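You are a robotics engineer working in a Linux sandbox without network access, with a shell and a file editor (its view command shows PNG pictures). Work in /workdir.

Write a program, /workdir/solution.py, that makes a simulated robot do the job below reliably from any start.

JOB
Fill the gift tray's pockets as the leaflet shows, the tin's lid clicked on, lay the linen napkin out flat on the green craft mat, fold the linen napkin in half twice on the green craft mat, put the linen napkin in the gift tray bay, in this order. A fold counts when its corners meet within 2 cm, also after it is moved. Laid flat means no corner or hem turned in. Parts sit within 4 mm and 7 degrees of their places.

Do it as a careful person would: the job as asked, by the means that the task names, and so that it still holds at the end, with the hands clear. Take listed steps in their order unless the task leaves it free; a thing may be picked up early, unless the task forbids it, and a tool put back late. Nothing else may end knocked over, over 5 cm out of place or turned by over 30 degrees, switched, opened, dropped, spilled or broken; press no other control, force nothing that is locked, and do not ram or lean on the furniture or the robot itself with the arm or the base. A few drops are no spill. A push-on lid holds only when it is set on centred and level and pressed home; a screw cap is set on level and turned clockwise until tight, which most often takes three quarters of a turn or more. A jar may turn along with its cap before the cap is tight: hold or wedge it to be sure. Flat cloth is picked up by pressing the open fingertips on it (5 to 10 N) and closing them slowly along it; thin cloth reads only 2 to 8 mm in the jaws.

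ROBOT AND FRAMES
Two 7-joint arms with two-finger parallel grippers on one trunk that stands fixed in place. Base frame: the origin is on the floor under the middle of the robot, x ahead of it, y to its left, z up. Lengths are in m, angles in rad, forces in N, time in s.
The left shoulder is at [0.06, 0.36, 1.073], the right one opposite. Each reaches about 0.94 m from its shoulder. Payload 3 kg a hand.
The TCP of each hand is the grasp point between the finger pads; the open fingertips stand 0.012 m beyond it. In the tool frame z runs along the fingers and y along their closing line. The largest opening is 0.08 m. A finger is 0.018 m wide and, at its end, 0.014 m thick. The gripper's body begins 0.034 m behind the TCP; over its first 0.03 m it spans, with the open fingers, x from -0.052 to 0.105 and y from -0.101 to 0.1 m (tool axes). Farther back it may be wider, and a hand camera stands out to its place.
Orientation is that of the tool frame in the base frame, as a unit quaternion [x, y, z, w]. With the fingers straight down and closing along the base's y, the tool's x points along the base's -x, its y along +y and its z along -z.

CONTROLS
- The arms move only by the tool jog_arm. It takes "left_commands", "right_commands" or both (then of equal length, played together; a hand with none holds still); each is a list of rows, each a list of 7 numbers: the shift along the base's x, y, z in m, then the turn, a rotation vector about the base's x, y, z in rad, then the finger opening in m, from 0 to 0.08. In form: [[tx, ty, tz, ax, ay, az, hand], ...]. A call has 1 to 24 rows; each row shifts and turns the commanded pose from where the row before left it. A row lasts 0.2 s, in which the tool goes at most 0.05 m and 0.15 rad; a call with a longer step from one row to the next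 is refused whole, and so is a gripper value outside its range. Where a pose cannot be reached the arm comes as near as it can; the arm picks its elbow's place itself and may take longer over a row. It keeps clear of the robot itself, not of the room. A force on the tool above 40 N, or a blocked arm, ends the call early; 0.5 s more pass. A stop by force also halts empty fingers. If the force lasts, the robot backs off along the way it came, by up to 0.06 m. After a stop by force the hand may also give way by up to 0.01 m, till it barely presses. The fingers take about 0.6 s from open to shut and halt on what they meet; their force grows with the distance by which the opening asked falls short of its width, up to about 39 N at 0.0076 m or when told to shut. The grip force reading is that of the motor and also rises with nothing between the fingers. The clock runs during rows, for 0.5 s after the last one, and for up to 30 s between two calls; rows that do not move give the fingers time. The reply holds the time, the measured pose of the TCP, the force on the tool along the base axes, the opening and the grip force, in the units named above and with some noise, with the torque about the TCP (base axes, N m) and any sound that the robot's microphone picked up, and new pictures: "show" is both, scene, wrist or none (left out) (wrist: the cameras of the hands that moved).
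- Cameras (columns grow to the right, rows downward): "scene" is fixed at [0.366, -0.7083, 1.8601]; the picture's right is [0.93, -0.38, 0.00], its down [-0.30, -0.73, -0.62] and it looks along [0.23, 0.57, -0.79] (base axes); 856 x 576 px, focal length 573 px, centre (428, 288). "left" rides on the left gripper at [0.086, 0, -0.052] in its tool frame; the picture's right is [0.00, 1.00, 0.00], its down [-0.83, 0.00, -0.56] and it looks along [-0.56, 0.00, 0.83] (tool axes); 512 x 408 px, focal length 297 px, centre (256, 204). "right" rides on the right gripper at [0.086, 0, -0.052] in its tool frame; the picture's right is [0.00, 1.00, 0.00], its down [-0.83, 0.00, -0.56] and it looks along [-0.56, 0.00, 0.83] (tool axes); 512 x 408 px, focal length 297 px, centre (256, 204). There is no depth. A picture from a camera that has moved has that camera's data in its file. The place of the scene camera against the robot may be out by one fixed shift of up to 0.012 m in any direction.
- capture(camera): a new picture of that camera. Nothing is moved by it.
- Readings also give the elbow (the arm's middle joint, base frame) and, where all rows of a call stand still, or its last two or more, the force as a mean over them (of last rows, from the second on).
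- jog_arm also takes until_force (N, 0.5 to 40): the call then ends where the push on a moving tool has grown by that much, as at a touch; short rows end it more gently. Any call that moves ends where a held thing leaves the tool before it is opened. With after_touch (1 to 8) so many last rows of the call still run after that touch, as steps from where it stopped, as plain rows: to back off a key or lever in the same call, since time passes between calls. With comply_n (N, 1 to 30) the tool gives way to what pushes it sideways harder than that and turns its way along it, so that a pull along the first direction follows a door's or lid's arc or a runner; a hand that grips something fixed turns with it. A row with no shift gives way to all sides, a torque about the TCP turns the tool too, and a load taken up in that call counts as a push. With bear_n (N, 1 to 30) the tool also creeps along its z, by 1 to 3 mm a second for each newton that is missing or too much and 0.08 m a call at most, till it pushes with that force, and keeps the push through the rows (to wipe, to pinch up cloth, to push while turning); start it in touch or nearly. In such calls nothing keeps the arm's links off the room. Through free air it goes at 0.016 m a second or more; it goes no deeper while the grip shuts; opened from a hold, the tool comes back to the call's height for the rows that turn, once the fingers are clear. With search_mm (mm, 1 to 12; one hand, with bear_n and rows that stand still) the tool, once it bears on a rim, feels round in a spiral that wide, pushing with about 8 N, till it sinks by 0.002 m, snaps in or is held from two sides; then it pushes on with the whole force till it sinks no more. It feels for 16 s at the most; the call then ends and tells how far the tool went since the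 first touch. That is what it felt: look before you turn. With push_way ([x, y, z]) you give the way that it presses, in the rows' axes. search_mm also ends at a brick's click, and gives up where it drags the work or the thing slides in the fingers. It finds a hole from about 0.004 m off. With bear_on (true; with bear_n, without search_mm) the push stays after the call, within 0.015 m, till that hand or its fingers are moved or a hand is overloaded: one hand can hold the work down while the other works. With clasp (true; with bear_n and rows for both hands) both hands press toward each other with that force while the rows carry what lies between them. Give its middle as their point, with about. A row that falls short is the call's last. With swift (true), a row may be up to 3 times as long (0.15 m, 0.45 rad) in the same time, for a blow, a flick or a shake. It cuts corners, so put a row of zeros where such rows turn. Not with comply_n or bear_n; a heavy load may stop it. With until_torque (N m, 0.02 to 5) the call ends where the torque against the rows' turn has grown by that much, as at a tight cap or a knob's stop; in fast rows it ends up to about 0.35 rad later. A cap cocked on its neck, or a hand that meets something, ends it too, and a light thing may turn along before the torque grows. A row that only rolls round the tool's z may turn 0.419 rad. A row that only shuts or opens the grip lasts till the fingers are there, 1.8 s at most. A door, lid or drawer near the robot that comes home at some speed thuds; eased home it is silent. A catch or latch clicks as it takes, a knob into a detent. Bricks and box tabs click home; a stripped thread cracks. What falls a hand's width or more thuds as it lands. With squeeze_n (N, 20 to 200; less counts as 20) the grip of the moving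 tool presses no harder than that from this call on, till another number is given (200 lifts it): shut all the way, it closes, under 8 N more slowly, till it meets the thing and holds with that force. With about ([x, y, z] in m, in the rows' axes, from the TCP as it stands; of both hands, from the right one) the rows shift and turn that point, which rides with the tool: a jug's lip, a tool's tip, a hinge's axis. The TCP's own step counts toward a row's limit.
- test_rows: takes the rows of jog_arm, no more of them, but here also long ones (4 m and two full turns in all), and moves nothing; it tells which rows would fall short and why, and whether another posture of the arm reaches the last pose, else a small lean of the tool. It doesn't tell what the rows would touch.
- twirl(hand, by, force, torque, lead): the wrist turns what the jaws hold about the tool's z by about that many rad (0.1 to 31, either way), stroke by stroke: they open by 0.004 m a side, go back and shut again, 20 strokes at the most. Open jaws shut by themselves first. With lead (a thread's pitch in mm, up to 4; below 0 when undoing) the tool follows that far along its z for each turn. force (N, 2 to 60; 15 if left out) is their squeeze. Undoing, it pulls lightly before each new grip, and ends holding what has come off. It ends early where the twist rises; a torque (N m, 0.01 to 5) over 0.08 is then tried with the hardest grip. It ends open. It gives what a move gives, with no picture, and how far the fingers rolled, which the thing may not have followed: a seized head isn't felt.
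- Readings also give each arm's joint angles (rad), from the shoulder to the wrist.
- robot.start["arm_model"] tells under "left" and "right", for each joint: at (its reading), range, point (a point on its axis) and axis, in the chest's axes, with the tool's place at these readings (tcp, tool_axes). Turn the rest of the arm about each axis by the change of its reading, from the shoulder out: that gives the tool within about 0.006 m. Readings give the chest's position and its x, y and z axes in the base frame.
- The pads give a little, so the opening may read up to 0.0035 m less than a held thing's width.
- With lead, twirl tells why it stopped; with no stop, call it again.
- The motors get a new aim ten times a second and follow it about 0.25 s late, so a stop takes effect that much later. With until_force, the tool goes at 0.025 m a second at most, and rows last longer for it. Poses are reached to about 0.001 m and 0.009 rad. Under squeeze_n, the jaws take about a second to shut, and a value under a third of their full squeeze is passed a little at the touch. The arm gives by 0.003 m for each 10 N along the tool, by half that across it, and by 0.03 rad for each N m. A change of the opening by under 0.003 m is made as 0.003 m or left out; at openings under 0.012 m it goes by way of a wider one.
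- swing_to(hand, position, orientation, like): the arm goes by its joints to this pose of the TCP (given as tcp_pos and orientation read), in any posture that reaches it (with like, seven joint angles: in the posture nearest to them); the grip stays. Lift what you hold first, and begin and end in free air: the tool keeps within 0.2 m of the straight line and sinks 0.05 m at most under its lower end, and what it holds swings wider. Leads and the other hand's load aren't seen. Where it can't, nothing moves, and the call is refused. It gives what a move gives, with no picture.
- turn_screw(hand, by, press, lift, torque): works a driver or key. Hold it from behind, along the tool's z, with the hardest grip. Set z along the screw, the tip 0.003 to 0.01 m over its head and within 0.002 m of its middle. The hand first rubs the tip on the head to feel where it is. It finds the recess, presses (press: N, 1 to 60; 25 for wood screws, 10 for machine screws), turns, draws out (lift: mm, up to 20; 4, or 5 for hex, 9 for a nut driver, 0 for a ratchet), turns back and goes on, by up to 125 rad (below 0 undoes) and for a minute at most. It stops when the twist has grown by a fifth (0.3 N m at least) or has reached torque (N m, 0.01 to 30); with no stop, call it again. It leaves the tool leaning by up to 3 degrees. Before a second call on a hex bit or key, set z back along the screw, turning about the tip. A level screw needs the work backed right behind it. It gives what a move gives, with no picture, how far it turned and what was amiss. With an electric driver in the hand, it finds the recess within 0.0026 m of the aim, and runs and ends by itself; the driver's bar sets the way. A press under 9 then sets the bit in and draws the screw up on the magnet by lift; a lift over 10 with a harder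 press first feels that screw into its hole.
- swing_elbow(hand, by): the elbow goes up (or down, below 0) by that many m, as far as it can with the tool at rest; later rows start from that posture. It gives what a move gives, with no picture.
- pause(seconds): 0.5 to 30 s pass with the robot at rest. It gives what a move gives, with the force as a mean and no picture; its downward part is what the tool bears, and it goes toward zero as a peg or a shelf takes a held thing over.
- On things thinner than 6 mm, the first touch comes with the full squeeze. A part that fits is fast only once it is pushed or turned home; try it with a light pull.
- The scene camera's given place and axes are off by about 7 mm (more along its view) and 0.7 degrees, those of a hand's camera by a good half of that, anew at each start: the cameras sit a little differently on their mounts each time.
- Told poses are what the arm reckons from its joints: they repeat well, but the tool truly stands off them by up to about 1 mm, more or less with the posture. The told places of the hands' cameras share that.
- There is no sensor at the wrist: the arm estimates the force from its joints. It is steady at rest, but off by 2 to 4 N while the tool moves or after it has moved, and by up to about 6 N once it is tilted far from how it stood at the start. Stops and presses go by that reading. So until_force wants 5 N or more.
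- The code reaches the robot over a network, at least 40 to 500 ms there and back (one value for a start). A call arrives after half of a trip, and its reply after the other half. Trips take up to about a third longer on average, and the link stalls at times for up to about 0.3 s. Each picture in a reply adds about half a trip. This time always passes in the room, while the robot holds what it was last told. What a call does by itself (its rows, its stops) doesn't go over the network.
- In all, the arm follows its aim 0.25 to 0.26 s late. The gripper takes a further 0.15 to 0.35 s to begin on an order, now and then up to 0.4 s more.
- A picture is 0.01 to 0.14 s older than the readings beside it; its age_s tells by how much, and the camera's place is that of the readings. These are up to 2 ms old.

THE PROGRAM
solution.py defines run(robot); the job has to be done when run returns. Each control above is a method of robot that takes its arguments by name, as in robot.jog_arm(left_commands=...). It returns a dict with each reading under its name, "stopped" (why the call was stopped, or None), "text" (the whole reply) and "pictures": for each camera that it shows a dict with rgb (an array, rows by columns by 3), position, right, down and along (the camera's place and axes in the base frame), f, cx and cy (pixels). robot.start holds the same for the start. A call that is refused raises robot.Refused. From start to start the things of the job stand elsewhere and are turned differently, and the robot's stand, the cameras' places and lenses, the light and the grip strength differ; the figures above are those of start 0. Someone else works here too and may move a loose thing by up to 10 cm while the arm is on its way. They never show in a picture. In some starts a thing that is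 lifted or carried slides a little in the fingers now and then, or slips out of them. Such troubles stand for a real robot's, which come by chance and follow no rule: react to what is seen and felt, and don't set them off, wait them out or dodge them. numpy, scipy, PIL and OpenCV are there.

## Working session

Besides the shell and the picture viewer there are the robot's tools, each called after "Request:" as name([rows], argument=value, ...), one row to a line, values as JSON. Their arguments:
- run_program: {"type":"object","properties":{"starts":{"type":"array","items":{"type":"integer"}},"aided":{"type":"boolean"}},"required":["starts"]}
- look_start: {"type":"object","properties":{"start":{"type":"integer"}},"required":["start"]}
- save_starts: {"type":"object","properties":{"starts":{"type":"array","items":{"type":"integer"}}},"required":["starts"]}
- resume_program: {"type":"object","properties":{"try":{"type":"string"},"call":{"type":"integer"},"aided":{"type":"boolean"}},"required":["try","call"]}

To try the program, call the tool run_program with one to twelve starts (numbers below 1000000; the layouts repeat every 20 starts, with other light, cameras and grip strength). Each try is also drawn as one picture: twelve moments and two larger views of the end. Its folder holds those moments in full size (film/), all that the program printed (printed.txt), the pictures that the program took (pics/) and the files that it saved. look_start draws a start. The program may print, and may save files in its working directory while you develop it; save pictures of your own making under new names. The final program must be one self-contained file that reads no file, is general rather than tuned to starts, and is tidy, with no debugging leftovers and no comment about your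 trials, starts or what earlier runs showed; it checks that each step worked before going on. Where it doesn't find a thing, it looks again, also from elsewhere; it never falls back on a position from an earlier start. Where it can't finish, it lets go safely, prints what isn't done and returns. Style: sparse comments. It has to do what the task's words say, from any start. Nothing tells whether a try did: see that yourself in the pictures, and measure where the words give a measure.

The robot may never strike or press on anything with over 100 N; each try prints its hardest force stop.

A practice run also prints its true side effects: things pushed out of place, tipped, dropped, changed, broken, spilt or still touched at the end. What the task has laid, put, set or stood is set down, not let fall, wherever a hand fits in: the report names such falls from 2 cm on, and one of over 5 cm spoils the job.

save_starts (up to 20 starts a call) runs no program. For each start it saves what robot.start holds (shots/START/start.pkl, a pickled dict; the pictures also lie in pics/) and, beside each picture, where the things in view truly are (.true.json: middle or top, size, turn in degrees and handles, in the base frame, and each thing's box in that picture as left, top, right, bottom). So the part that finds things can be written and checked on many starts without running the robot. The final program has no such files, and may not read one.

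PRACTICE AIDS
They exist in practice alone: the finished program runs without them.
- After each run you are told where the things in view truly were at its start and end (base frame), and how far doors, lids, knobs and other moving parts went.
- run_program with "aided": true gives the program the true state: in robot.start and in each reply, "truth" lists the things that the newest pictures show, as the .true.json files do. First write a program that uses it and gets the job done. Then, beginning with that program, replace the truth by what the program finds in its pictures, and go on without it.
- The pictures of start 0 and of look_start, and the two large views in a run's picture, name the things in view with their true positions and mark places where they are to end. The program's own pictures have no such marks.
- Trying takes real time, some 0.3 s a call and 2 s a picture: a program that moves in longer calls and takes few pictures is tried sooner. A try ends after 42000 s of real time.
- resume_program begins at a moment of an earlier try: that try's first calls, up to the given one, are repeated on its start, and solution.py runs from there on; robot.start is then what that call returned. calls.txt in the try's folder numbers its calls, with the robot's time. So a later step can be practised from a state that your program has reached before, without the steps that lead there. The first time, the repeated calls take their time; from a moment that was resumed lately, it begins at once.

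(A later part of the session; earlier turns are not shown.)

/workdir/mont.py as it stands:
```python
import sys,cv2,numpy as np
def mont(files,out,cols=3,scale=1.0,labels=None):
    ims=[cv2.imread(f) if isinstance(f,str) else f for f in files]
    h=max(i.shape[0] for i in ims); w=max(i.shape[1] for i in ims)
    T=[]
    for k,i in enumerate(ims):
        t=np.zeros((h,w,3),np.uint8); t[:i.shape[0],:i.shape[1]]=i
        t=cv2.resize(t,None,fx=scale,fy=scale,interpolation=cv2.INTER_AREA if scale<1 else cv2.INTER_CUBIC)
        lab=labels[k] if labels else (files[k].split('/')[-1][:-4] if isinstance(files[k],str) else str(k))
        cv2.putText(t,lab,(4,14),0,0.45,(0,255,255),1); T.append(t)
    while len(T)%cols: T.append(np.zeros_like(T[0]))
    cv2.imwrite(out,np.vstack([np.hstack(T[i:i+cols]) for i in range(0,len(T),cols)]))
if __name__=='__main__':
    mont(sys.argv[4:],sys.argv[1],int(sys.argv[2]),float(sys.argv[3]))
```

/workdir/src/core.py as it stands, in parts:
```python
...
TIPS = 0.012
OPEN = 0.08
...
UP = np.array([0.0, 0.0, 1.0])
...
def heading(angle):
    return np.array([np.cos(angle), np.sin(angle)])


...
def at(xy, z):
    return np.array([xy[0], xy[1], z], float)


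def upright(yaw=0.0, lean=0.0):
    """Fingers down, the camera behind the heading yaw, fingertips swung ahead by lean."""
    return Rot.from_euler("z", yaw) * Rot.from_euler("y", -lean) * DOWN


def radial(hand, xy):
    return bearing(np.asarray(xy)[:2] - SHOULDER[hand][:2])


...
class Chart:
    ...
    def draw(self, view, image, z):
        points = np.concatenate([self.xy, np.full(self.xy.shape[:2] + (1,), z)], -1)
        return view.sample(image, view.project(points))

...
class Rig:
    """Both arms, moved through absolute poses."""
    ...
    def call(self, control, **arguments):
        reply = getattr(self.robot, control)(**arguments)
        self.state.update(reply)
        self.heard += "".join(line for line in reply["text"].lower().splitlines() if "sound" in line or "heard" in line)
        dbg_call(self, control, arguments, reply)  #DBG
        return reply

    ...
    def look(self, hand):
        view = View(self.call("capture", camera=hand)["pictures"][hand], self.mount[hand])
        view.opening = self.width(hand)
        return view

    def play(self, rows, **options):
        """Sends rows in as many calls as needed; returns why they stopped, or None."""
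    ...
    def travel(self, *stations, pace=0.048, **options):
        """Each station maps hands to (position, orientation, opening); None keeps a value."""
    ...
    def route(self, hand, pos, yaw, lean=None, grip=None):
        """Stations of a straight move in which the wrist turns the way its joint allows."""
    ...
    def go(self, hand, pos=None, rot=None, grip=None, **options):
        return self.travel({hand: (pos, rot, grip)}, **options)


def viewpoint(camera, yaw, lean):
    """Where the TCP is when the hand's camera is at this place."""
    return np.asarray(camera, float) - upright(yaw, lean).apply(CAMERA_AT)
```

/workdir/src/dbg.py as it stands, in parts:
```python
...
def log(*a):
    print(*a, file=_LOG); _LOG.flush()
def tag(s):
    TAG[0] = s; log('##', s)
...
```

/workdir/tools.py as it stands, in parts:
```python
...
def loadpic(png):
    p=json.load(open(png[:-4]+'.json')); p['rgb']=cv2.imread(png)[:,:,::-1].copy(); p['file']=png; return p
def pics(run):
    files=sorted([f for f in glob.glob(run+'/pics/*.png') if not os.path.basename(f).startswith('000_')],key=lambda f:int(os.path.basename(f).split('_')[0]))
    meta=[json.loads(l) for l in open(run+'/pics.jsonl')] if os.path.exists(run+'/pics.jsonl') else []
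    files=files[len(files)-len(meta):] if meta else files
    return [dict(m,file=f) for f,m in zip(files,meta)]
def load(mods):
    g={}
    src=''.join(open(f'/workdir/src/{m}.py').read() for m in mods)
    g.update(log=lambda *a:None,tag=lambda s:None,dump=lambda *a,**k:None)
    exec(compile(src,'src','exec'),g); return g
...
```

View /workdir/v/b.png

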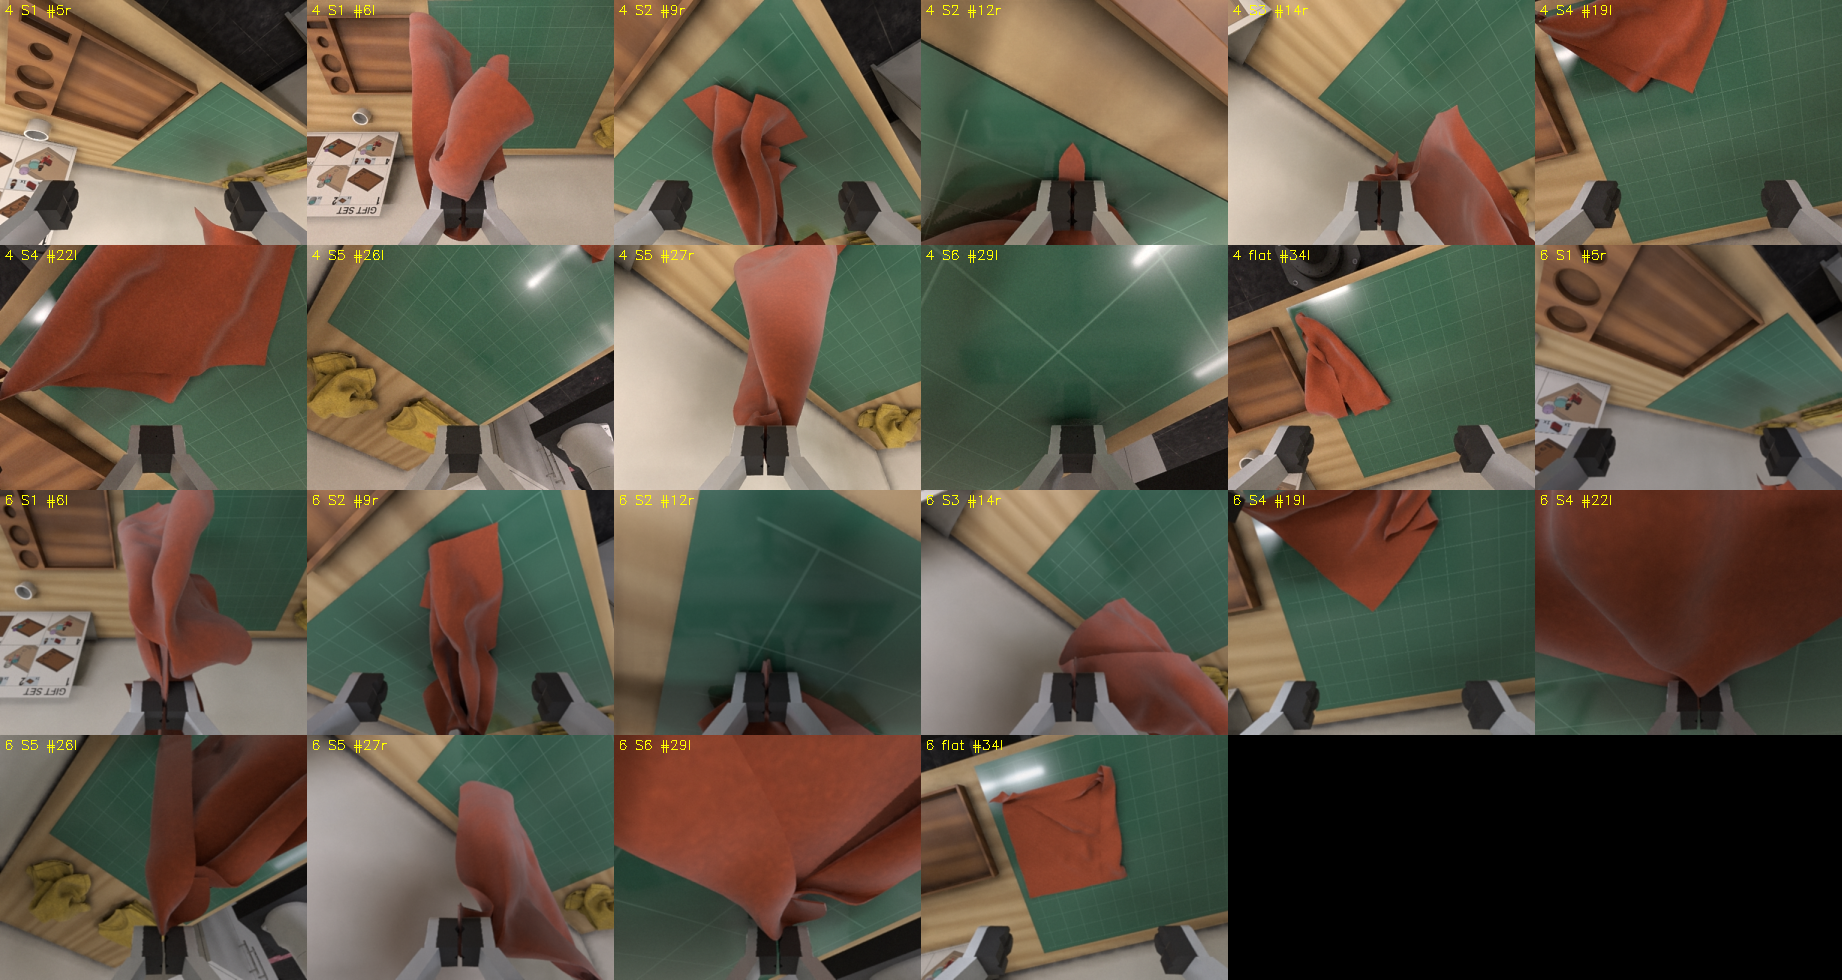

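```bash
cd /workdir; python3 - <<'E'
import json
for l in open('runs/005_start6/pics.jsonl'):
    d=json.loads(l)
print([t for t in d['truth'] if 'napkin' in t['name']])
E
sed -E 's/ q\[[^]]*\]//g' runs/005_start6/log.txt | tail -16; cat runs/005_start6/printed.txt; ls runs/005_start6/film; cat shots/0/pics/000_scene.true.json | head -c 2500
```

```text
[{'name': 'linen napkin', 'centre': [0.47, 0.231, 0.746], 'corners': [[0.621, 0.347, 0.743], [0.356, 0.359, 0.746], [0.356, 0.067, 0.755], [0.615, 0.079, 0.747]], 'top_z': 0.77, 'own_corners': [[0.356, 0.067, 0.755], [0.367, 0.329, 0.77], [0.626, 0.283, 0.743], [0.615, 0.079, 0.747]], 'lies_open': 0.64}]
## S5
flips 0.0 -3.141592653589793 -3.9269908169872414
23 t61.5 w685 jog  L [0.5546, 0.2491, 0.9061] F[0.8, -0.3, -0.6] g0.0016 27.0N R [0.365, 0.0815, 0.9106] F[1.1, 1.5, 0.6] g0.0018 27.2N
24 t67.1 w720 jog  L [0.674, 0.3452, 1.0718] F[0.7, -1.9, -0.4] g0.0016 27.2N R [0.6536, 0.0897, 1.0723] F[0.0, 1.9, 2.1] g0.0018 26.9N
25 t69.8 w740 jog  L [0.6891, 0.3775, 1.0929] F[-0.2, -0.4, -1.0] g0.0016 27.2N R [0.6889, 0.0902, 1.0926] F[0.7, 1.3, 0.7] g0.0018 27.0N
26 pic left [[0.672, 0.073, 1.087], [0.698, 0.339, 1.075], [0.738, 0.258, 0.834], [0.717, 0.104, 0.8]] 0.11 1.092
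27 pic right [[0.672, 0.072, 1.087], [0.698, 0.339, 1.075], [0.727, 0.264, 0.831], [0.723, 0.117, 0.8]] 0.12 1.092
## S6
28 t73.9 w771 jog  L [0.3584, 0.3769, 0.761] F[0.7, -1.0, 1.5] g0.0016 26.5N R [0.3588, 0.0905, 0.7604] F[1.7, 1.3, 3.6] g0.0018 26.8N
29 pic left [[0.34, 0.073, 0.759], [0.369, 0.341, 0.756], [0.626, 0.283, 0.743], [0.615, 0.079, 0.747]] 0.64 0.764
30 t76.5 w783 jog  L [0.3588, 0.3779, 0.8407] F[0.3, -0.5, -0.2] g0.0446 0.0N R [0.3588, 0.0907, 0.8401] F[2.8, 2.7, 3.2] g0.0449 0.2N
31 t78.5 w786 jog  R [0.3794, -0.1995, 0.9701] F[0.0, 2.3, 1.4] g0.0449 0.0N
## flat
32 t83.9 w795 jog  L [0.4807, 0.2569, 1.0834] F[-0.4, 0.3, 0.5] g0.0796 0.1N
33 t85.3 w797 jog  L [0.4954, 0.2419, 1.1144] F[0.0, -0.2, 0.4] g0.0796 0.0N
34 pic left [[0.356, 0.067, 0.755], [0.367, 0.329, 0.77], [0.626, 0.283, 0.743], [0.615, 0.079, 0.747]] 0.64 0.77
corners [[0.356, 0.067, 0.755], [0.367, 0.329, 0.77], [0.626, 0.283, 0.743], [0.615, 0.079, 0.747]] 0.64
00_0s.png
01_6s.png
02_19s.png
03_27s.png
04_40s.png
05_47s.png
06_52s.png
07_59s.png
08_67s.png
09_74s.png
10_84s.png
11_85s.png
{"time_s": 0.0, "things": [{"name": "votive cup", "centre": [0.508, -0.338, 0.757], "size": [0.053, 0.053, 0.034], "yaw": 92.0, "tilt": 0, "foot_top_z": [0.74, 0.774], "box": [402, 465, 430, 498]}, {"name": "candle tin", "centre": [0.596, -0.443, 0.76], "size": [0.052, 0.052, 0.04], "yaw": -38.0, "tilt": 0, "foot_top_z": [0.74, 0.78], "box": [466, 497, 496, 532]}, {"name": "sealed scent vial", "centre": [0.672, -0.404, 0.771], "size": [0.027, 0.027, 0.062], "yaw": 170.0, "tilt": 0, "foot_top_z": [0.74, 0.802], "box": [499, 467, 515, 490]}, {"name": "matchbox", "centre": [0.62, -0.319, 0.758], "size": [0.053, 0.015, 0.036], "yaw": -134.0, "tilt": 0, "foot_top_z": [0.74, 0.776], "box": [456, 435, 472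, 468]}, {"name": "votive candle", "centre": [0.746, -0.225, 0.765], "size": [0.044, 0.044, 0.05], "yaw": -175.0, "tilt": 0, "foot_top_z": [0.74, 0.79], "box": [489, 376, 510, 403]}, {"name": "tin lid", "centre": [0.479, -0.434, 0.746], "size": [0.057, 0.057, 0.012], "yaw": 150.0, "tilt": 0, "foot_top_z": [0.74, 0.752], "box": [406, 520, 437, 544]}, {"name": "linen napkin", "centre": [0.776, -0.015, 0.762], "corners": [[0.84, -0.056, 0.741], [0.779, 0.093, 0.751], [0.679, 0.05, 0.756], [0.731, -0.112, 0.745]], "top_z": 0.808, "own_corners": [[0.731, -0.112, 0.745], [0.84, -0.056, 0.741], [0.839, -0.035, 0.75], [0.679, 0.05, 0.756]], "lies_open": 0.22, "box": [422, 282, 500, 353]}, {"name": "green craft mat", "top": [0.685, 0.4, 0.742], "size": [0.58, 0.53], "yaw": -90.0}, {"name": "gift tray bay", "top": [0.565, -0.043, 0.745], "size": [0.216, 0.212], "yaw": -90.0}, {"name": "blue flower glass", "centre": [0.635, -0.66, 0.77], "size": [0.052, 0.049, 0.06], "yaw": -90.0, "tilt": 0, "foot_top_z": [0.74, 0.8]}, {"name": "centring bar", "centre": [0.65, -0.81, 0.747], "size": [0.024, 0.076, 0.015], "yaw": -90.0, "tilt": 0, "foot_top_z": [0.74, 0.755]}, {"name": "centring bar", "centre": [0.65, -0.87, 0.747], "size": [0.024, 0.076, 0.015], "yaw": -90.0, "tilt": 0, "foot_top_z": [0.74, 0.755]}, {"name": "blue flower glass", "centre": [0.665, -0.575, 0.77], "size": [0.052, 0.049, 0.06], "yaw": -90.0, "tilt": 0, "foot_top_z": [0.74, 0.8], "box": [536, 548, 568, 576]}, {"name": "blue flower glass", "centre": [0.725, -0.655, 0.77], "size": [0.052, 0.049, 0.06], "yaw": -90.0, "tilt": 0, "foot_top_z": [0.74, 0.8]}, {"name": "centring bar", "centre": [0.65, -0.93, 0.747], "size": [0.024, 0.076, 0.015], "yaw": -90.0, "tilt": 0, "foot_top_z": [0.74, 0.755]}, {"name": "centring 
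```

```bash
cd /workdir; python3 mont.py v/b.png 2 1.8 $(ls runs/005_start6/pics/*.png | tail -1) runs/005_start6/pics/$(ls runs/005_start6/pics | grep png | tail -4 | head -1); ls runs/005_start6/pics
```

```text
000_left.json
000_left.png
000_right.json
000_right.png
000_scene.json
000_scene.png
007_right.json
007_right.png
008_left.json
008_left.png
012_right.json
012_right.png
016_right.json
016_right.png
018_right.json
018_right.png
025_left.json
025_left.png
029_left.json
029_left.png
034_left.json
034_left.png
035_right.json
035_right.png
038_left.json
038_left.png
044_left.json
044_left.png
```

View /workdir/v/b.png

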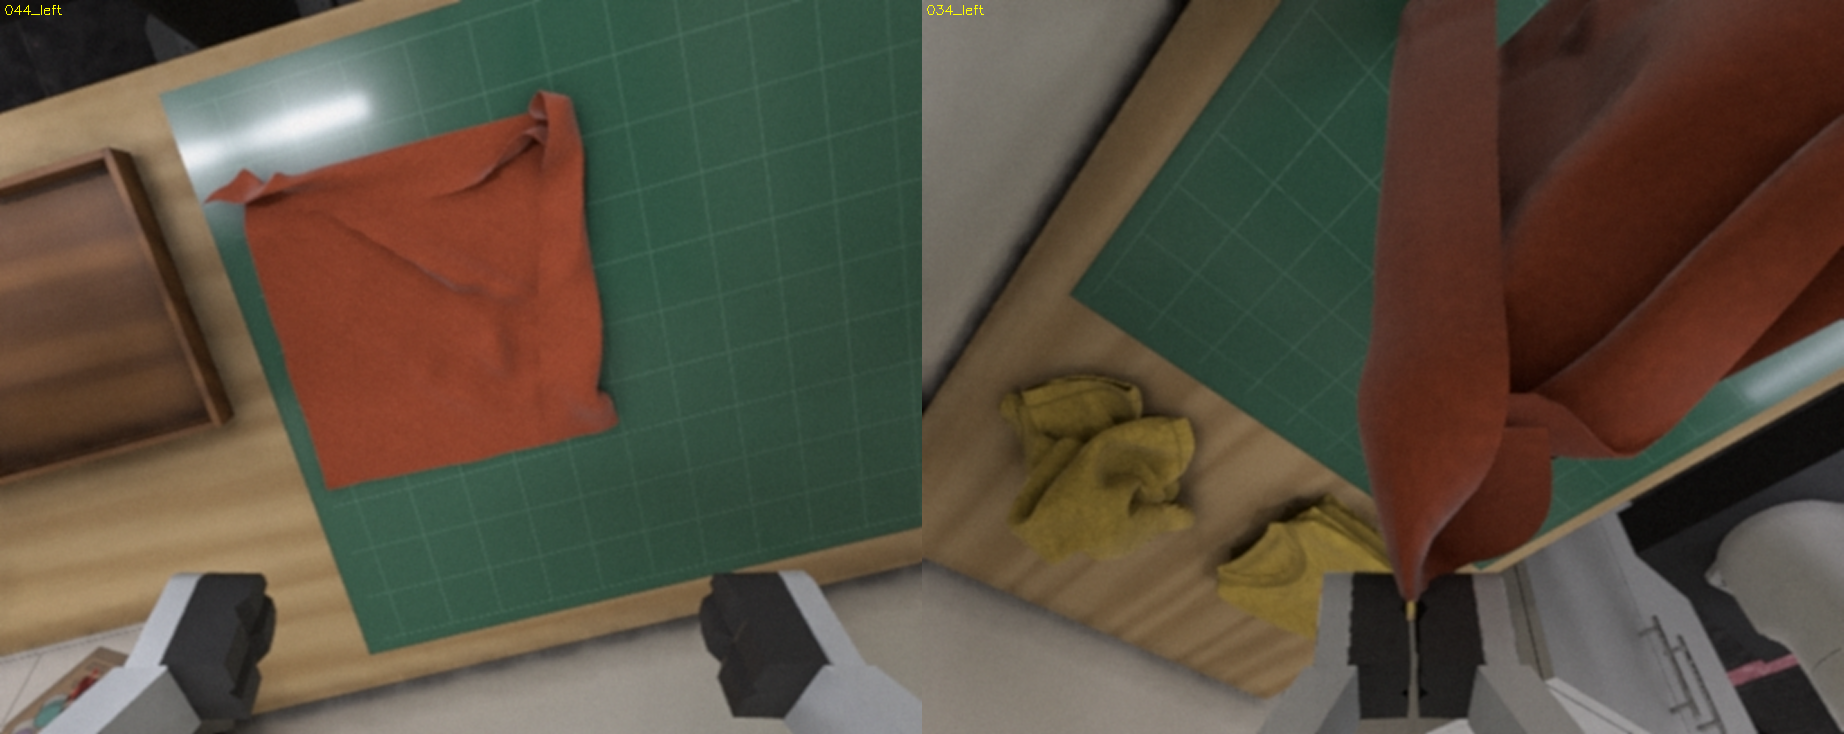

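View /workdir/runs/005_start6/film.png

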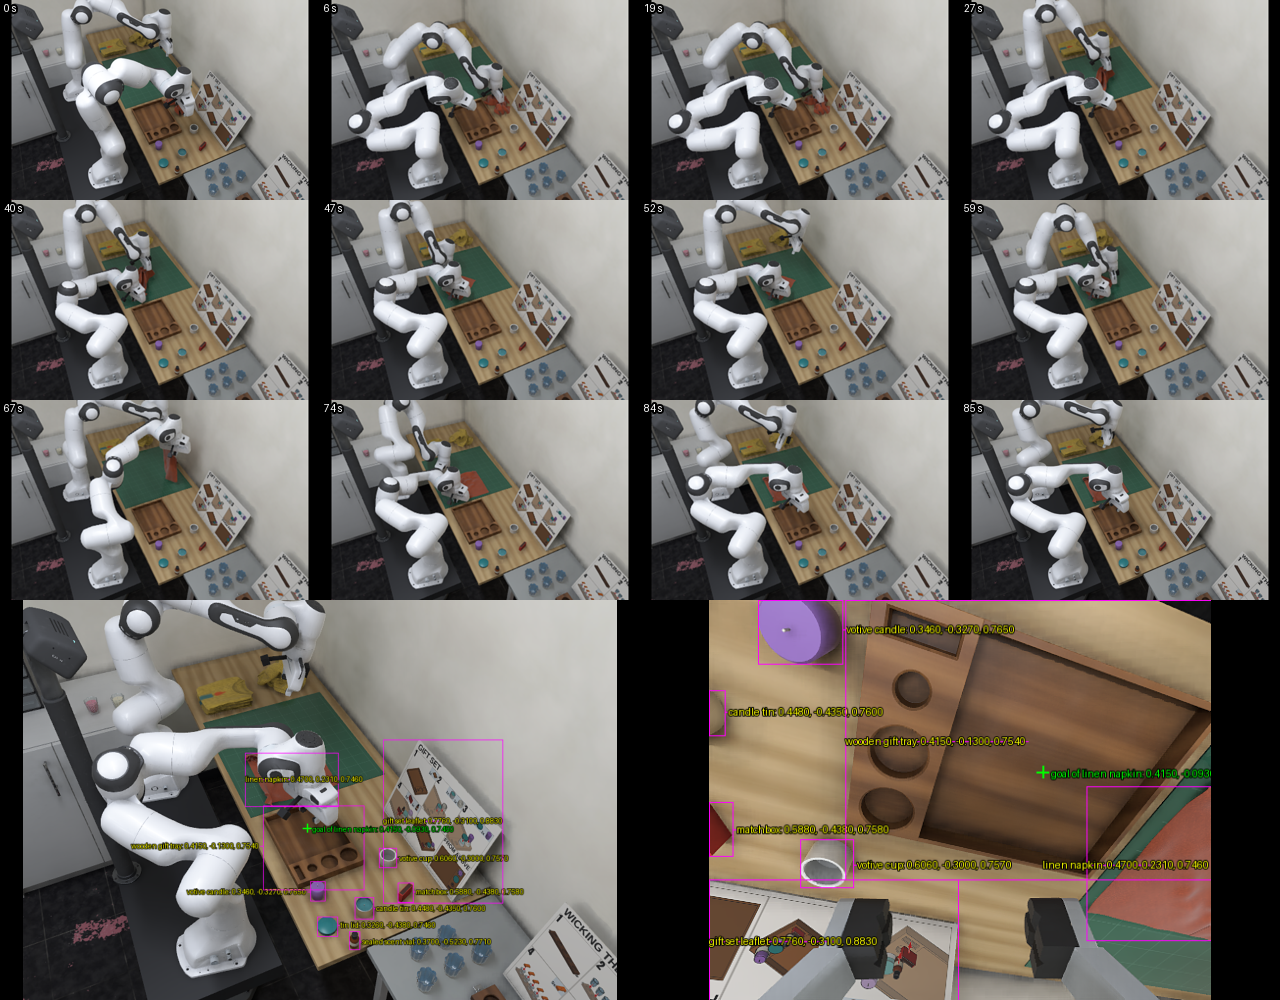

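```bash
cd /workdir; tail -5 runs/005_start6/calls.txt | cut -c1-200; cat > src/x4.py <<'E'

MAT = 0.742
deg = np.radians
def overview(rig, xy, h=0.42, hand='left'):
    yaw = np.clip(radial(hand, xy), -0.5, 0.5) if hand == 'left' else radial(hand, xy)
    lean = deg(-20); cam = at(xy - heading(yaw) * h * 0.17, MAT + h)
    rig.travel(*rig.route(hand, viewpoint(cam, yaw, lean), yaw, lean, OPEN)); return rig.look(hand)
def trial(rig, hand, xy, yaw, g, press, style, name):
    tag(name)
    p = at(xy, MAT + TIPS)
    rig.travel(*rig.route(hand, p + UP * 0.04, yaw, 0.0, g), {hand: (p + UP * 0.012,)}, {hand: (p - UP * press,), 'pace': 0.007})
    rig.look(hand)
    w = lambda i: 0.0006 * (-1) ** i
    if style == 'fast': rows = [[0, 0, 0, 0, 0, 0.02, 0]]
    if style == 'steps': rows = [[0, 0, 0, 0, 0, 0.02 * (-1) ** i, o] for i, o in enumerate(list(np.arange(g - 0.004, 0.012, -0.004)) + [0])]
    rig.grip[hand] = 0.0
    rig.play({hand: rows})
    for i in range(4): rig.call('pause', seconds=0.5)
    rig.go(hand, p + UP * 0.035, upright(yaw), pace=0.012); rig.look(hand)
    rig.go(hand, p - UP * press, pace=0.012)
    rig.go(hand, grip=g + 0.01)
    rig.go(hand, p + UP * 0.05); rig.look(hand)
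def run(robot):
    rig = Rig(robot)
    try:
        trial(rig, 'left', [0.608, 0.17], 0.0, 0.04, 0.001, 'fast', 'a')
        trial(rig, 'left', [0.608, 0.17], 0.0, 0.04, 0.001, 'steps', 'b')
        trial(rig, 'left', [0.606, 0.112], 0.0, 0.04, 0.001, 'steps', 'c')
        trial(rig, 'left', [0.606, 0.112], 0.0, 0.04, -0.0005, 'steps', 'd')
        trial(rig, 'left', [0.52, 0.15], 0.0, 0.03, 0.001, 'steps', 'e')
        tag('o'); overview(rig, np.array([0.49, 0.21]))
        trial(rig, 'left', [0.55, 0.305], -np.pi / 2, 0.04, 0.000, 'steps', 'f')
        tag('o'); overview(rig, np.array([0.49, 0.21]))
    except Exception: log(traceback.format_exc()); print(traceback.format_exc()[-300:])
E
cat src/core.py src/dbg.py src/x4.py > solution.py; python3 -c "import solution"; rm -f log.txt pics.jsonl
```

```text
30 76.5 s jog_arm
31 78.5 s jog_arm
32 83.9 s jog_arm
33 85.3 s jog_arm
34 85.4 s capture
```

Request:
resume_program(try="005_start6", call=34, aided=true)

```text
start 6: the program ran to its end; ended at 178 s after 82 calls; force stops 1, the hardest at 40 N; side effects: none; picture: runs/006_start6/film.png
truly, at the start (base frame, m): votive cup middle [0.606, -0.3, 0.757], turned 101.0 degrees; candle tin middle [0.448, -0.435, 0.76], turned -23.0 degrees; sealed scent vial middle [0.37, -0.523, 0.771], turned -58.0 degrees; matchbox middle [0.588, -0.438, 0.758], turned 23.0 degrees; votive candle middle [0.346, -0.327, 0.765], turned 159.0 degrees; tin lid middle [0.326, -0.438, 0.746], turned -118.0 degrees; linen napkin middle [0.626, -0.064, 0.762], its own corners [[0.582, -0.162, 0.745], [0.69, -0.106, 0.741], [0.689, -0.085, 0.75], [0.529, 0.001, 0.756]], 22% lying open; green craft mat top [0.535, 0.35, 0.742], turned -90.0 degrees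; gift tray bay top [0.415, -0.093, 0.745], turned -90.0 degrees; wooden gift tray middle [0.415, -0.13, 0.754], turned -90.0 degrees; gift set leaflet middle [0.776, -0.31, 0.883], turned -90.0 degrees; blue flower glass middle [0.515, -0.625, 0.77], turned -90.0 degrees; blue flower glass middle [0.605, -0.625, 0.77], turned -90.0 degrees
truly, at the end (base frame, m): votive cup middle [0.606, -0.3, 0.757], turned 101.0 degrees; candle tin middle [0.448, -0.435, 0.76], turned -23.0 degrees; sealed scent vial middle [0.37, -0.523, 0.771], turned -58.0 degrees; matchbox middle [0.588, -0.438, 0.758], turned 23.0 degrees; votive candle middle [0.346, -0.327, 0.765], turned 159.0 degrees; tin lid middle [0.326, -0.438, 0.746], turned -118.0 degrees; linen napkin middle [0.493, 0.217, 0.746], its own corners [[0.419, 0.061, 0.759], [0.389, 0.317, 0.769], [0.647, 0.271, 0.744], [0.627, 0.073, 0.745]], 66% lying open; green craft mat top [0.535, 0.35, 0.742], turned -90.0 degrees; gift tray bay top [0.415, -0.093, 0.745], turned -90.0 degrees; wooden gift tray middle [0.415, -0.13, 0.754], turned -90.0 degrees; gift set leaflet middle [0.776, -0.31, 0.883], turned -90.0 degrees
```

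```bash
cd /workdir; sed -E 's/ q\[[^]]*\]//g; s/ R \[.*//; s/\{.seconds.: 0.5\}//' runs/006_start6/log.txt | cut -c1-190; python3 tools.py '006_*' all 6 0.6
```

```text
## a
1 t88.3 w845 jog  L [0.6095, 0.1705, 0.7557] F[0.3, -1.4, 6.5] g0.0396 0.0N
2 pic left [[0.356, 0.067, 0.755], [0.367, 0.329, 0.77], [0.626, 0.283, 0.743], [0.615, 0.08, 0.747]] 0.64 0.77
3 t90.0 w864 jog  L [0.6096, 0.1696, 0.7557] F[-2.4, -2.6, 8.1] g0.0025 3.9N
4 t91.2 w870 pau  L [0.6096, 0.17, 0.7557] F[-1.6, -2.8, 5.9] g0.0025 3.7N
5 t92.3 w876 pau  L [0.6096, 0.17, 0.7557] F[-1.6, -2.8, 5.9] g0.0025 4.2N
6 t93.4 w882 pau  L [0.6096, 0.17, 0.7557] F[-1.6, -2.8, 5.8] g0.0025 4.2N
7 t94.5 w887 pau  L [0.6096, 0.17, 0.7557] F[-1.6, -2.8, 5.8] g0.0025 3.7N
8 t95.8 w894 jog  L [0.6086, 0.1709, 0.7879] F[0.6, -0.5, 0.0] g0.0018 2.5N
9 pic left [[0.368, 0.064, 0.756], [0.367, 0.328, 0.77], [0.627, 0.276, 0.744], [0.623, 0.107, 0.743]] 0.62 0.788
10 t97.5 w904 jog  L [0.6089, 0.1699, 0.7556] F[0.1, -0.8, 5.2] g0.0021 2.6N
11 t99.2 w912 jog  L [0.6088, 0.17, 0.7559] F[-0.4, -0.1, -0.9] g0.0501 0.1N
12 t100.2 w917 jog  L [0.6088, 0.1704, 0.8031] F[0.6, 1.1, 0.4] g0.0501 0.0N
13 pic left [[0.366, 0.064, 0.756], [0.368, 0.33, 0.771], [0.626, 0.281, 0.744], [0.621, 0.087, 0.747]] 0.65 0.771
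## b
14 t101.9 w922 jog  L [0.6093, 0.17, 0.7557] F[0.9, -0.5, 7.5] g0.04 0.4N
15 pic left [[0.366, 0.064, 0.756], [0.368, 0.33, 0.771], [0.626, 0.281, 0.744], [0.622, 0.087, 0.747]] 0.65 0.771
16 t104.3 w937 jog  L [0.6097, 0.1705, 0.7557] F[1.1, 0.8, 7.3] g0.0023 11.4N
17 t105.4 w942 pau  L [0.6097, 0.1705, 0.7557] F[0.9, 1.0, 7.0] g0.0023 11.7N
18 t106.5 w948 pau  L [0.6097, 0.1705, 0.7557] F[1.0, 0.9, 7.0] g0.0023 11.6N
19 t107.9 w954 pau  L [0.6097, 0.1705, 0.7557] F[1.0, 1.0, 7.1] g0.0023 11.7N
20 t109.0 w959 pau  L [0.6097, 0.1705, 0.7557] F[0.9, 1.0, 7.1] g0.0023 11.2N
21 t110.2 w966 jog  L [0.608, 0.1704, 0.7876] F[-0.2, 0.1, 0.1] g0.0023 11.7N
22 pic left [[0.374, 0.064, 0.756], [0.368, 0.329, 0.77], [0.627, 0.277, 0.744], [0.63, 0.123, 0.746]] 0.62 0.791
23 t111.8 w974 jog  L [0.6094, 0.1705, 0.7555] F[-1.3, 1.0, 8.0] g0.0023 11.2N
24 t113.4 w982 jog  L [0.6092, 0.1706, 0.7558] F[-0.5, 0.2, 0.1] g0.0495 0.0N
25 t114.4 w986 jog  L [0.6083, 0.1699, 0.8033] F[0.5, -1.3, -0.5] g0.0497 0.1N
26 pic left [[0.373, 0.064, 0.756], [0.368, 0.329, 0.77], [0.627, 0.279, 0.744], [0.622, 0.086, 0.747]] 0.66 0.77
## c
27 t116.2 w992 jog  L [0.6076, 0.1118, 0.7557] F[-2.1, -0.6, 6.6] g0.0396 0.0N
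28 pic left [[0.373, 0.064, 0.756], [0.368, 0.329, 0.77], [0.627, 0.279, 0.744], [0.625, 0.086, 0.742]] 0.66 0.77
29 t118.6 w1006 jog  L [0.6073, 0.1125, 0.7556] F[0.8, 0.1, 6.5] g0.0023 7.4N
30 t119.7 w1011 pau  L [0.6073, 0.1124, 0.7556] F[0.9, 0.6, 7.4] g0.0023 7.8N
31 t120.8 w1016 pau  L [0.6073, 0.1124, 0.7556] F[0.8, 0.7, 7.4] g0.0023 7.8N
32 t121.9 w1021 pau  L [0.6073, 0.1124, 0.7556] F[0.8, 0.7, 7.4] g0.0023 7.9N
33 t123.1 w1026 pau  L [0.6073, 0.1124, 0.7556] F[0.9, 0.7, 7.4] g0.0023 7.4N
34 t124.3 w1033 jog  L [0.6062, 0.1124, 0.7879] F[-0.4, 0.8, -1.1] g0.0023 8.0N
35 pic left [[0.404, 0.068, 0.758], [0.369, 0.328, 0.77], [0.63, 0.282, 0.744], [0.616, 0.101, 0.765]] 0.67 0.789
36 t125.9 w1041 jog  L [0.6073, 0.1125, 0.7555] F[0.1, -0.3, 6.6] g0.0023 7.8N
37 t127.7 w1050 jog  L [0.6073, 0.1126, 0.7557] F[0.4, -0.8, 0.4] g0.0497 0.1N
38 t128.7 w1054 jog  L [0.6064, 0.1128, 0.8034] F[0.8, -0.6, 0.2] g0.0497 0.1N
39 pic left [[0.406, 0.07, 0.759], [0.369, 0.328, 0.77], [0.63, 0.282, 0.744], [0.635, 0.089, 0.745]] 0.69 0.77
## d
40 t130.3 w1060 jog  L [0.6071, 0.1122, 0.7555] F[-0.7, 0.4, 3.7] g0.0396 0.0N
41 pic left [[0.406, 0.07, 0.759], [0.369, 0.328, 0.77], [0.63, 0.282, 0.744], [0.635, 0.089, 0.745]] 0.69 0.77
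42 t132.7 w1074 jog  L [0.6074, 0.112, 0.7556] F[-0.2, -1.4, 4.3] g0.0021 26.5N
43 t133.8 w1083 pau  L [0.6074, 0.1119, 0.7556] F[-0.2, -1.3, 4.1] g0.0021 26.9N
44 t134.9 w1090 pau  L [0.6074, 0.1119, 0.7556] F[-0.1, -1.3, 4.1] g0.0021 27.0N
45 t136.1 w1097 pau  L [0.6074, 0.1119, 0.7556] F[-0.1, -1.3, 4.0] g0.0021 27.1N
46 t137.2 w1105 pau  L [0.6074, 0.1119, 0.7556] F[-0.1, -1.3, 4.1] g0.0021 26.9N
47 t138.4 w1115 jog  L [0.6066, 0.1124, 0.788] F[-0.1, 0.0, 0.4] g0.0021 27.1N
48 pic left [[0.414, 0.061, 0.759], [0.38, 0.323, 0.771], [0.639, 0.271, 0.744], [0.625, 0.092, 0.764]] 0.66 0.79
49 t139.8 w1128 jog  L [0.607, 0.1122, 0.7554] F[0.7, -1.5, 5.1] g0.0021 26.8N
50 t141.7 w1142 jog  L [0.6068, 0.1123, 0.7555] F[1.3, -0.9, -0.2] g0.0495 0.1N
51 t142.7 w1148 jog  L [0.6066, 0.1129, 0.8035] F[1.0, 0.6, -0.8] g0.0497 0.1N
52 pic left [[0.415, 0.062, 0.759], [0.381, 0.322, 0.771], [0.639, 0.268, 0.744], [0.642, 0.079, 0.745]] 0.68 0.771
## e
53 t144.5 w1156 jog  L [0.5213, 0.1504, 0.7555] F[1.0, 0.7, 7.2] g0.0297 0.4N
54 pic left [[0.415, 0.062, 0.759], [0.381, 0.322, 0.771], [0.639, 0.268, 0.744], [0.643, 0.078, 0.745]] 0.68 0.771
55 t146.9 w1177 jog  L [0.5213, 0.1501, 0.7555] F[1.7, 1.1, 7.8] g0.0018 27.2N
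56 t148.1 w1186 pau  L [0.5213, 0.1501, 0.7555] F[1.7, 1.1, 7.9] g0.0018 27.3N
57 t149.2 w1196 pau  L [0.5213, 0.1501, 0.7555] F[1.6, 1.1, 8.0] g0.0018 26.6N
58 t150.3 w1205 pau  L [0.5213, 0.1501, 0.7555] F[1.6, 1.2, 7.9] g0.0018 27.5N
59 t151.4 w1214 pau  L [0.5213, 0.1501, 0.7555] F[1.6, 1.2, 8.0] g0.0018 27.0N
60 t152.8 w1225 jog  L [0.5204, 0.1499, 0.7881] F[0.3, -2.1, -0.1] g0.0018 27.3N
61 pic left [[0.432, 0.066, 0.758], [0.386, 0.317, 0.772], [0.637, 0.252, 0.744], [0.615, 0.08, 0.746]] 0.61 0.792
62 t154.6 w1242 jog  L [0.5213, 0.1498, 0.756] F[-1.0, -0.8, 0.6] g0.0018 26.6N stops so far: 1, the hardest at 40 N stopped in row 4 (left hand): the force on the tool passed its limit at 4
63 t155.8 w1252 jog  L [0.5212, 0.1499, 0.756] F[-0.8, -0.8, -0.4] g0.0398 0.0N stops so far: 1, the hardest at 40 N
64 t156.8 w1258 jog  L [0.5195, 0.1507, 0.8034] F[0.8, 0.5, -0.3] g0.0398 0.0N stops so far: 1, the hardest at 40 N
65 pic left [[0.419, 0.054, 0.759], [0.386, 0.317, 0.772], [0.638, 0.251, 0.744], [0.621, 0.077, 0.745]] 0.64 0.772
## o
66 t159.2 w1263 jog  L [0.4818, 0.2135, 1.0838] F[-0.7, 0.1, -0.7] g0.0798 0.0N stops so far: 1, the hardest at 40 N
67 pic left [[0.419, 0.054, 0.759], [0.386, 0.317, 0.772], [0.638, 0.251, 0.744], [0.621, 0.077, 0.745]] 0.64 0.772
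## f
68 t162.4 w1274 jog  L [0.5501, 0.3048, 0.756] F[0.5, -0.4, 5.2] g0.0398 0.1N stops so far: 1, the hardest at 40 N
69 pic left [[0.419, 0.054, 0.759], [0.385, 0.313, 0.77], [0.643, 0.263, 0.746], [0.621, 0.077, 0.745]] 0.64 0.772
70 t164.8 w1293 jog  L [0.5499, 0.3045, 0.756] F[1.5, -1.0, 4.6] g0.0025 7.8N stops so far: 1, the hardest at 40 N
71 t165.8 w1303 pau  L [0.5499, 0.3045, 0.756] F[1.5, -0.9, 4.7] g0.0025 8.1N
72 t167.0 w1312 pau  L [0.5499, 0.3045, 0.756] F[1.5, -0.9, 4.7] g0.0025 8.5N
73 t168.1 w1322 pau  L [0.5499, 0.3045, 0.756] F[1.5, -0.9, 4.7] g0.0025 7.7N
74 t169.2 w1333 pau  L [0.5499, 0.3045, 0.756] F[1.5, -1.0, 4.7] g0.0025 8.2N
75 t170.4 w1346 jog  L [0.5495, 0.3052, 0.7884] F[-0.2, 0.9, 0.3] g0.0023 8.4N stops so far: 1, the hardest at 40 N
76 pic left [[0.418, 0.061, 0.76], [0.404, 0.317, 0.769], [0.627, 0.282, 0.744], [0.627, 0.073, 0.745]] 0.62 0.789
77 t171.8 w1361 jog  L [0.5503, 0.3046, 0.7558] F[-2.5, -0.5, 9.9] g0.0023 7.9N stops so far: 1, the hardest at 40 N
78 t173.9 w1382 jog  L [0.5501, 0.3045, 0.7563] F[-0.8, -0.5, 0.4] g0.0499 0.1N stops so far: 1, the hardest at 40 N
79 t175.2 w1390 jog  L [0.5493, 0.3051, 0.8039] F[-0.7, -0.2, -1.6] g0.0499 0.0N stops so far: 1, the hardest at 40 N
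80 pic left [[0.419, 0.061, 0.759], [0.389, 0.317, 0.769], [0.647, 0.271, 0.744], [0.627, 0.073, 0.745]] 0.66 0.769
## o
81 t177.8 w1396 jog  L [0.4817, 0.2135, 1.084] F[0.6, -0.4, 0.4] g0.0798 0.0N stops so far: 1, the hardest at 40 N
82 pic left [[0.419, 0.061, 0.759], [0.389, 0.317, 0.769], [0.647, 0.271, 0.744], [0.627, 0.073, 0.745]] 0.66 0.769
```

View /workdir/v/a.png

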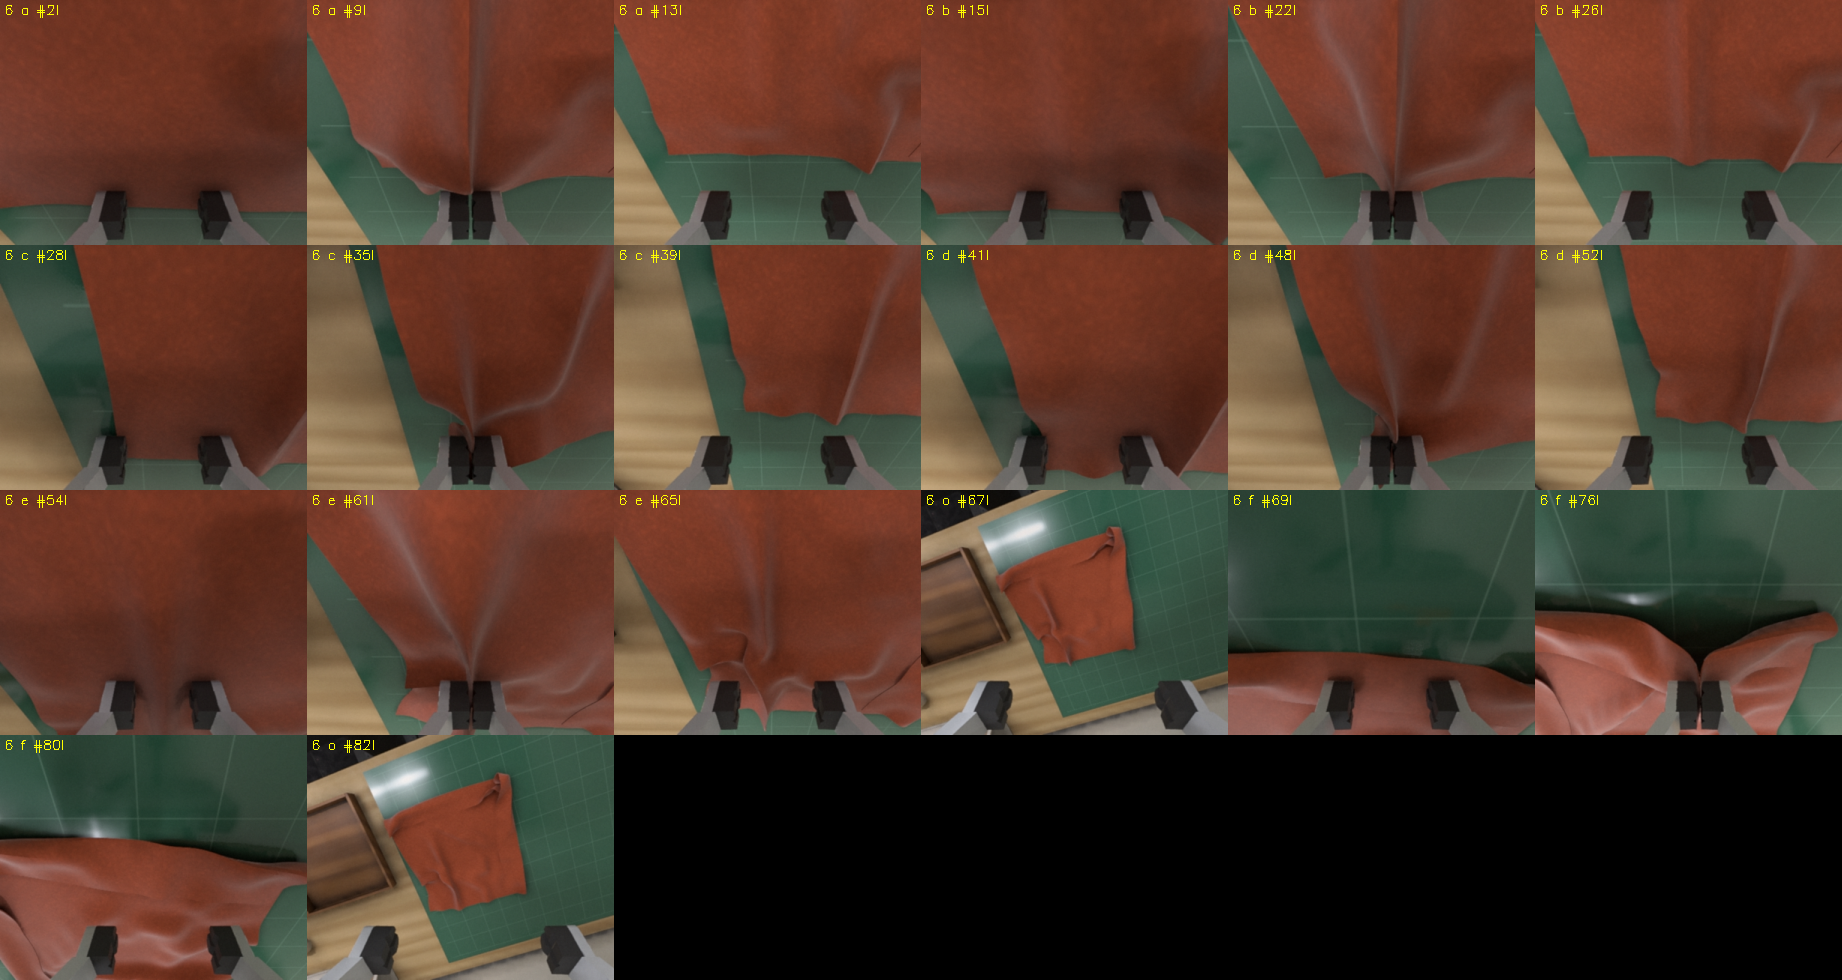

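```bash
cd /workdir; cat > src/x5.py <<'E'

MAT = 0.742
deg = np.radians
def ok(rig, poses):
    rows = {}
    for h, (p, r) in poses.items():
        p0, r0 = rig.aim[h]; rv = (r * r0.inv()).as_rotvec(); side = np.array([0, 0.08 if h == 'left' else -0.08, 0.05])
        rows[h + '_commands'] = [list(np.r_[p + side - p0, rv, 0.04]), list(np.r_[-side, 0, 0, 0, 0.04])]
    r = rig.robot.test_rows(**rows)
    return r['text']
def run(robot):
    rig = Rig(robot)
    rig.travel(*rig.route('right', [0.55, 0.0, 0.9], deg(30), 0.0)); rig.travel(*rig.route('left', [0.55, 0.42, 0.9], 0.0, 0.0))
    first = True
    for yl, yr, tilt in [(0, 0, 0), (0, 0, 10), (20, 20, 0), (-20, -20, 0), (35, 35, 0), (-30, 30, 0), (-45, 45, 0), (-90, 90, 0), (-90, 90, 15), (-90, 90, 30), (90, -90, 0), (90, -90, 15), (90, -90, 30), (90, 90, 0), (90, 90, 20), (0, 90, 0)]:
        lo, hi = 0.06, 0.34
        for i in range(6):
            d = (lo + hi) / 2
            t = ok(rig, {'left': (np.array([0.55, 0.1 + d, 0.76]), Rot.from_euler('x', -deg(tilt)) * upright(deg(yl))), 'right': (np.array([0.55, 0.1, 0.76]), Rot.from_euler('x', deg(tilt)) * upright(deg(yr)))})
            if first: log(d, t[:400])
            bad = 'short' in t and ('meet' in t or 'end' in t or 'beyond' in t)
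            if bad: lo = d; why = t
            else: hi = d
        first = False
        log(yl, yr, tilt, round(hi, 3), why[:230].replace('\n', ' '))
E
cat src/core.py src/dbg.py src/x5.py > solution.py
python3 - <<'E'
from tools import *
g=load(['core'])
for r in ('runs/005_start6','runs/006_start6'):
  for p in pics(r):
    if p['tag'] in('o','flat'):
        v=g['View'](loadpic(p['file'])); f=np.log(cv2.GaussianBlur(v.rgb.astype(np.float32),(0,0),0.8)+4); a=f[...,0]-f[...,1]
        ch=g['Chart']([0.5,0.25],0.21,0.001); m=ch.draw(v,a,0.744)>0.45
        m[:, :]&=ch.xy[...,1]>0.045
        lo=[t for t in p['truth'] if 'napkin' in t['name']][0]['lies_open']
        print(m.sum()*1e-6, lo, (m.sum()*1e-6/lo)**.5)
E
```

```text
0.072603 0.64 0.33681179833847863
0.071541 0.64 0.3343393672602734
0.073862 0.66 0.3345326907973587
```

Request:
resume_program(try="005_start6", call=34, aided=true)

```text
start 6: the program ran to its end; ended at 101 s after 98 calls; force stops 0; side effects: none; picture: runs/007_start6/film.png
truly, at the start (base frame, m): votive cup middle [0.606, -0.3, 0.757], turned 101.0 degrees; candle tin middle [0.448, -0.435, 0.76], turned -23.0 degrees; sealed scent vial middle [0.37, -0.523, 0.771], turned -58.0 degrees; matchbox middle [0.588, -0.438, 0.758], turned 23.0 degrees; votive candle middle [0.346, -0.327, 0.765], turned 159.0 degrees; tin lid middle [0.326, -0.438, 0.746], turned -118.0 degrees; linen napkin middle [0.626, -0.064, 0.762], its own corners [[0.582, -0.162, 0.745], [0.69, -0.106, 0.741], [0.689, -0.085, 0.75], [0.529, 0.001, 0.756]], 22% lying open; green craft mat top [0.535, 0.35, 0.742], turned -90.0 degrees; gift tray bay top [0.415, -0.093, 0.745], turned -90.0 degrees; wooden gift tray middle [0.415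, -0.13, 0.754], turned -90.0 degrees; gift set leaflet middle [0.776, -0.31, 0.883], turned -90.0 degrees; blue flower glass middle [0.515, -0.625, 0.77], turned -90.0 degrees; blue flower glass middle [0.605, -0.625, 0.77], turned -90.0 degrees
truly, at the end (base frame, m): votive cup middle [0.606, -0.3, 0.757], turned 101.0 degrees; candle tin middle [0.448, -0.435, 0.76], turned -23.0 degrees; sealed scent vial middle [0.37, -0.523, 0.771], turned -58.0 degrees; matchbox middle [0.588, -0.438, 0.758], turned 23.0 degrees; votive candle middle [0.346, -0.327, 0.765], turned 159.0 degrees; tin lid middle [0.326, -0.438, 0.746], turned -118.0 degrees; linen napkin middle [0.47, 0.231, 0.746], its own corners [[0.356, 0.067, 0.755], [0.367, 0.329, 0.77], [0.626, 0.283, 0.743], [0.615, 0.079, 0.747]], 64% lying open; green craft mat top [0.535, 0.35, 0.742], turned -90.0 degrees; gift tray bay top [0.415, -0.093, 0.745], turned -90.0 degrees; wooden gift tray middle [0.415, -0.13, 0.754], turned -90.0 degrees; gift set leaflet middle [0.776, -0.31, 0.883], turned -90.0 degrees; folded yellow t-shirt middle [0.411, 0.765, 0.771], turned -89.0 degrees; folded yellow t-shirt middle [0.41, 0.757, 0.75], turned -91.0 degrees; rumpled yellow t-shirt middle [0.681, 0.787, 0.772], its own corners (two of the hem, then the upper outer ends) [[0.62, 0.785, 0.742], [0.669, 0.777, 0.742], [0.713, 0.687, 0.741], [0.633, 0.862, 0.743]], the middle of its top edge [0.777, 0.776, 0.742], 21% lying open
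```

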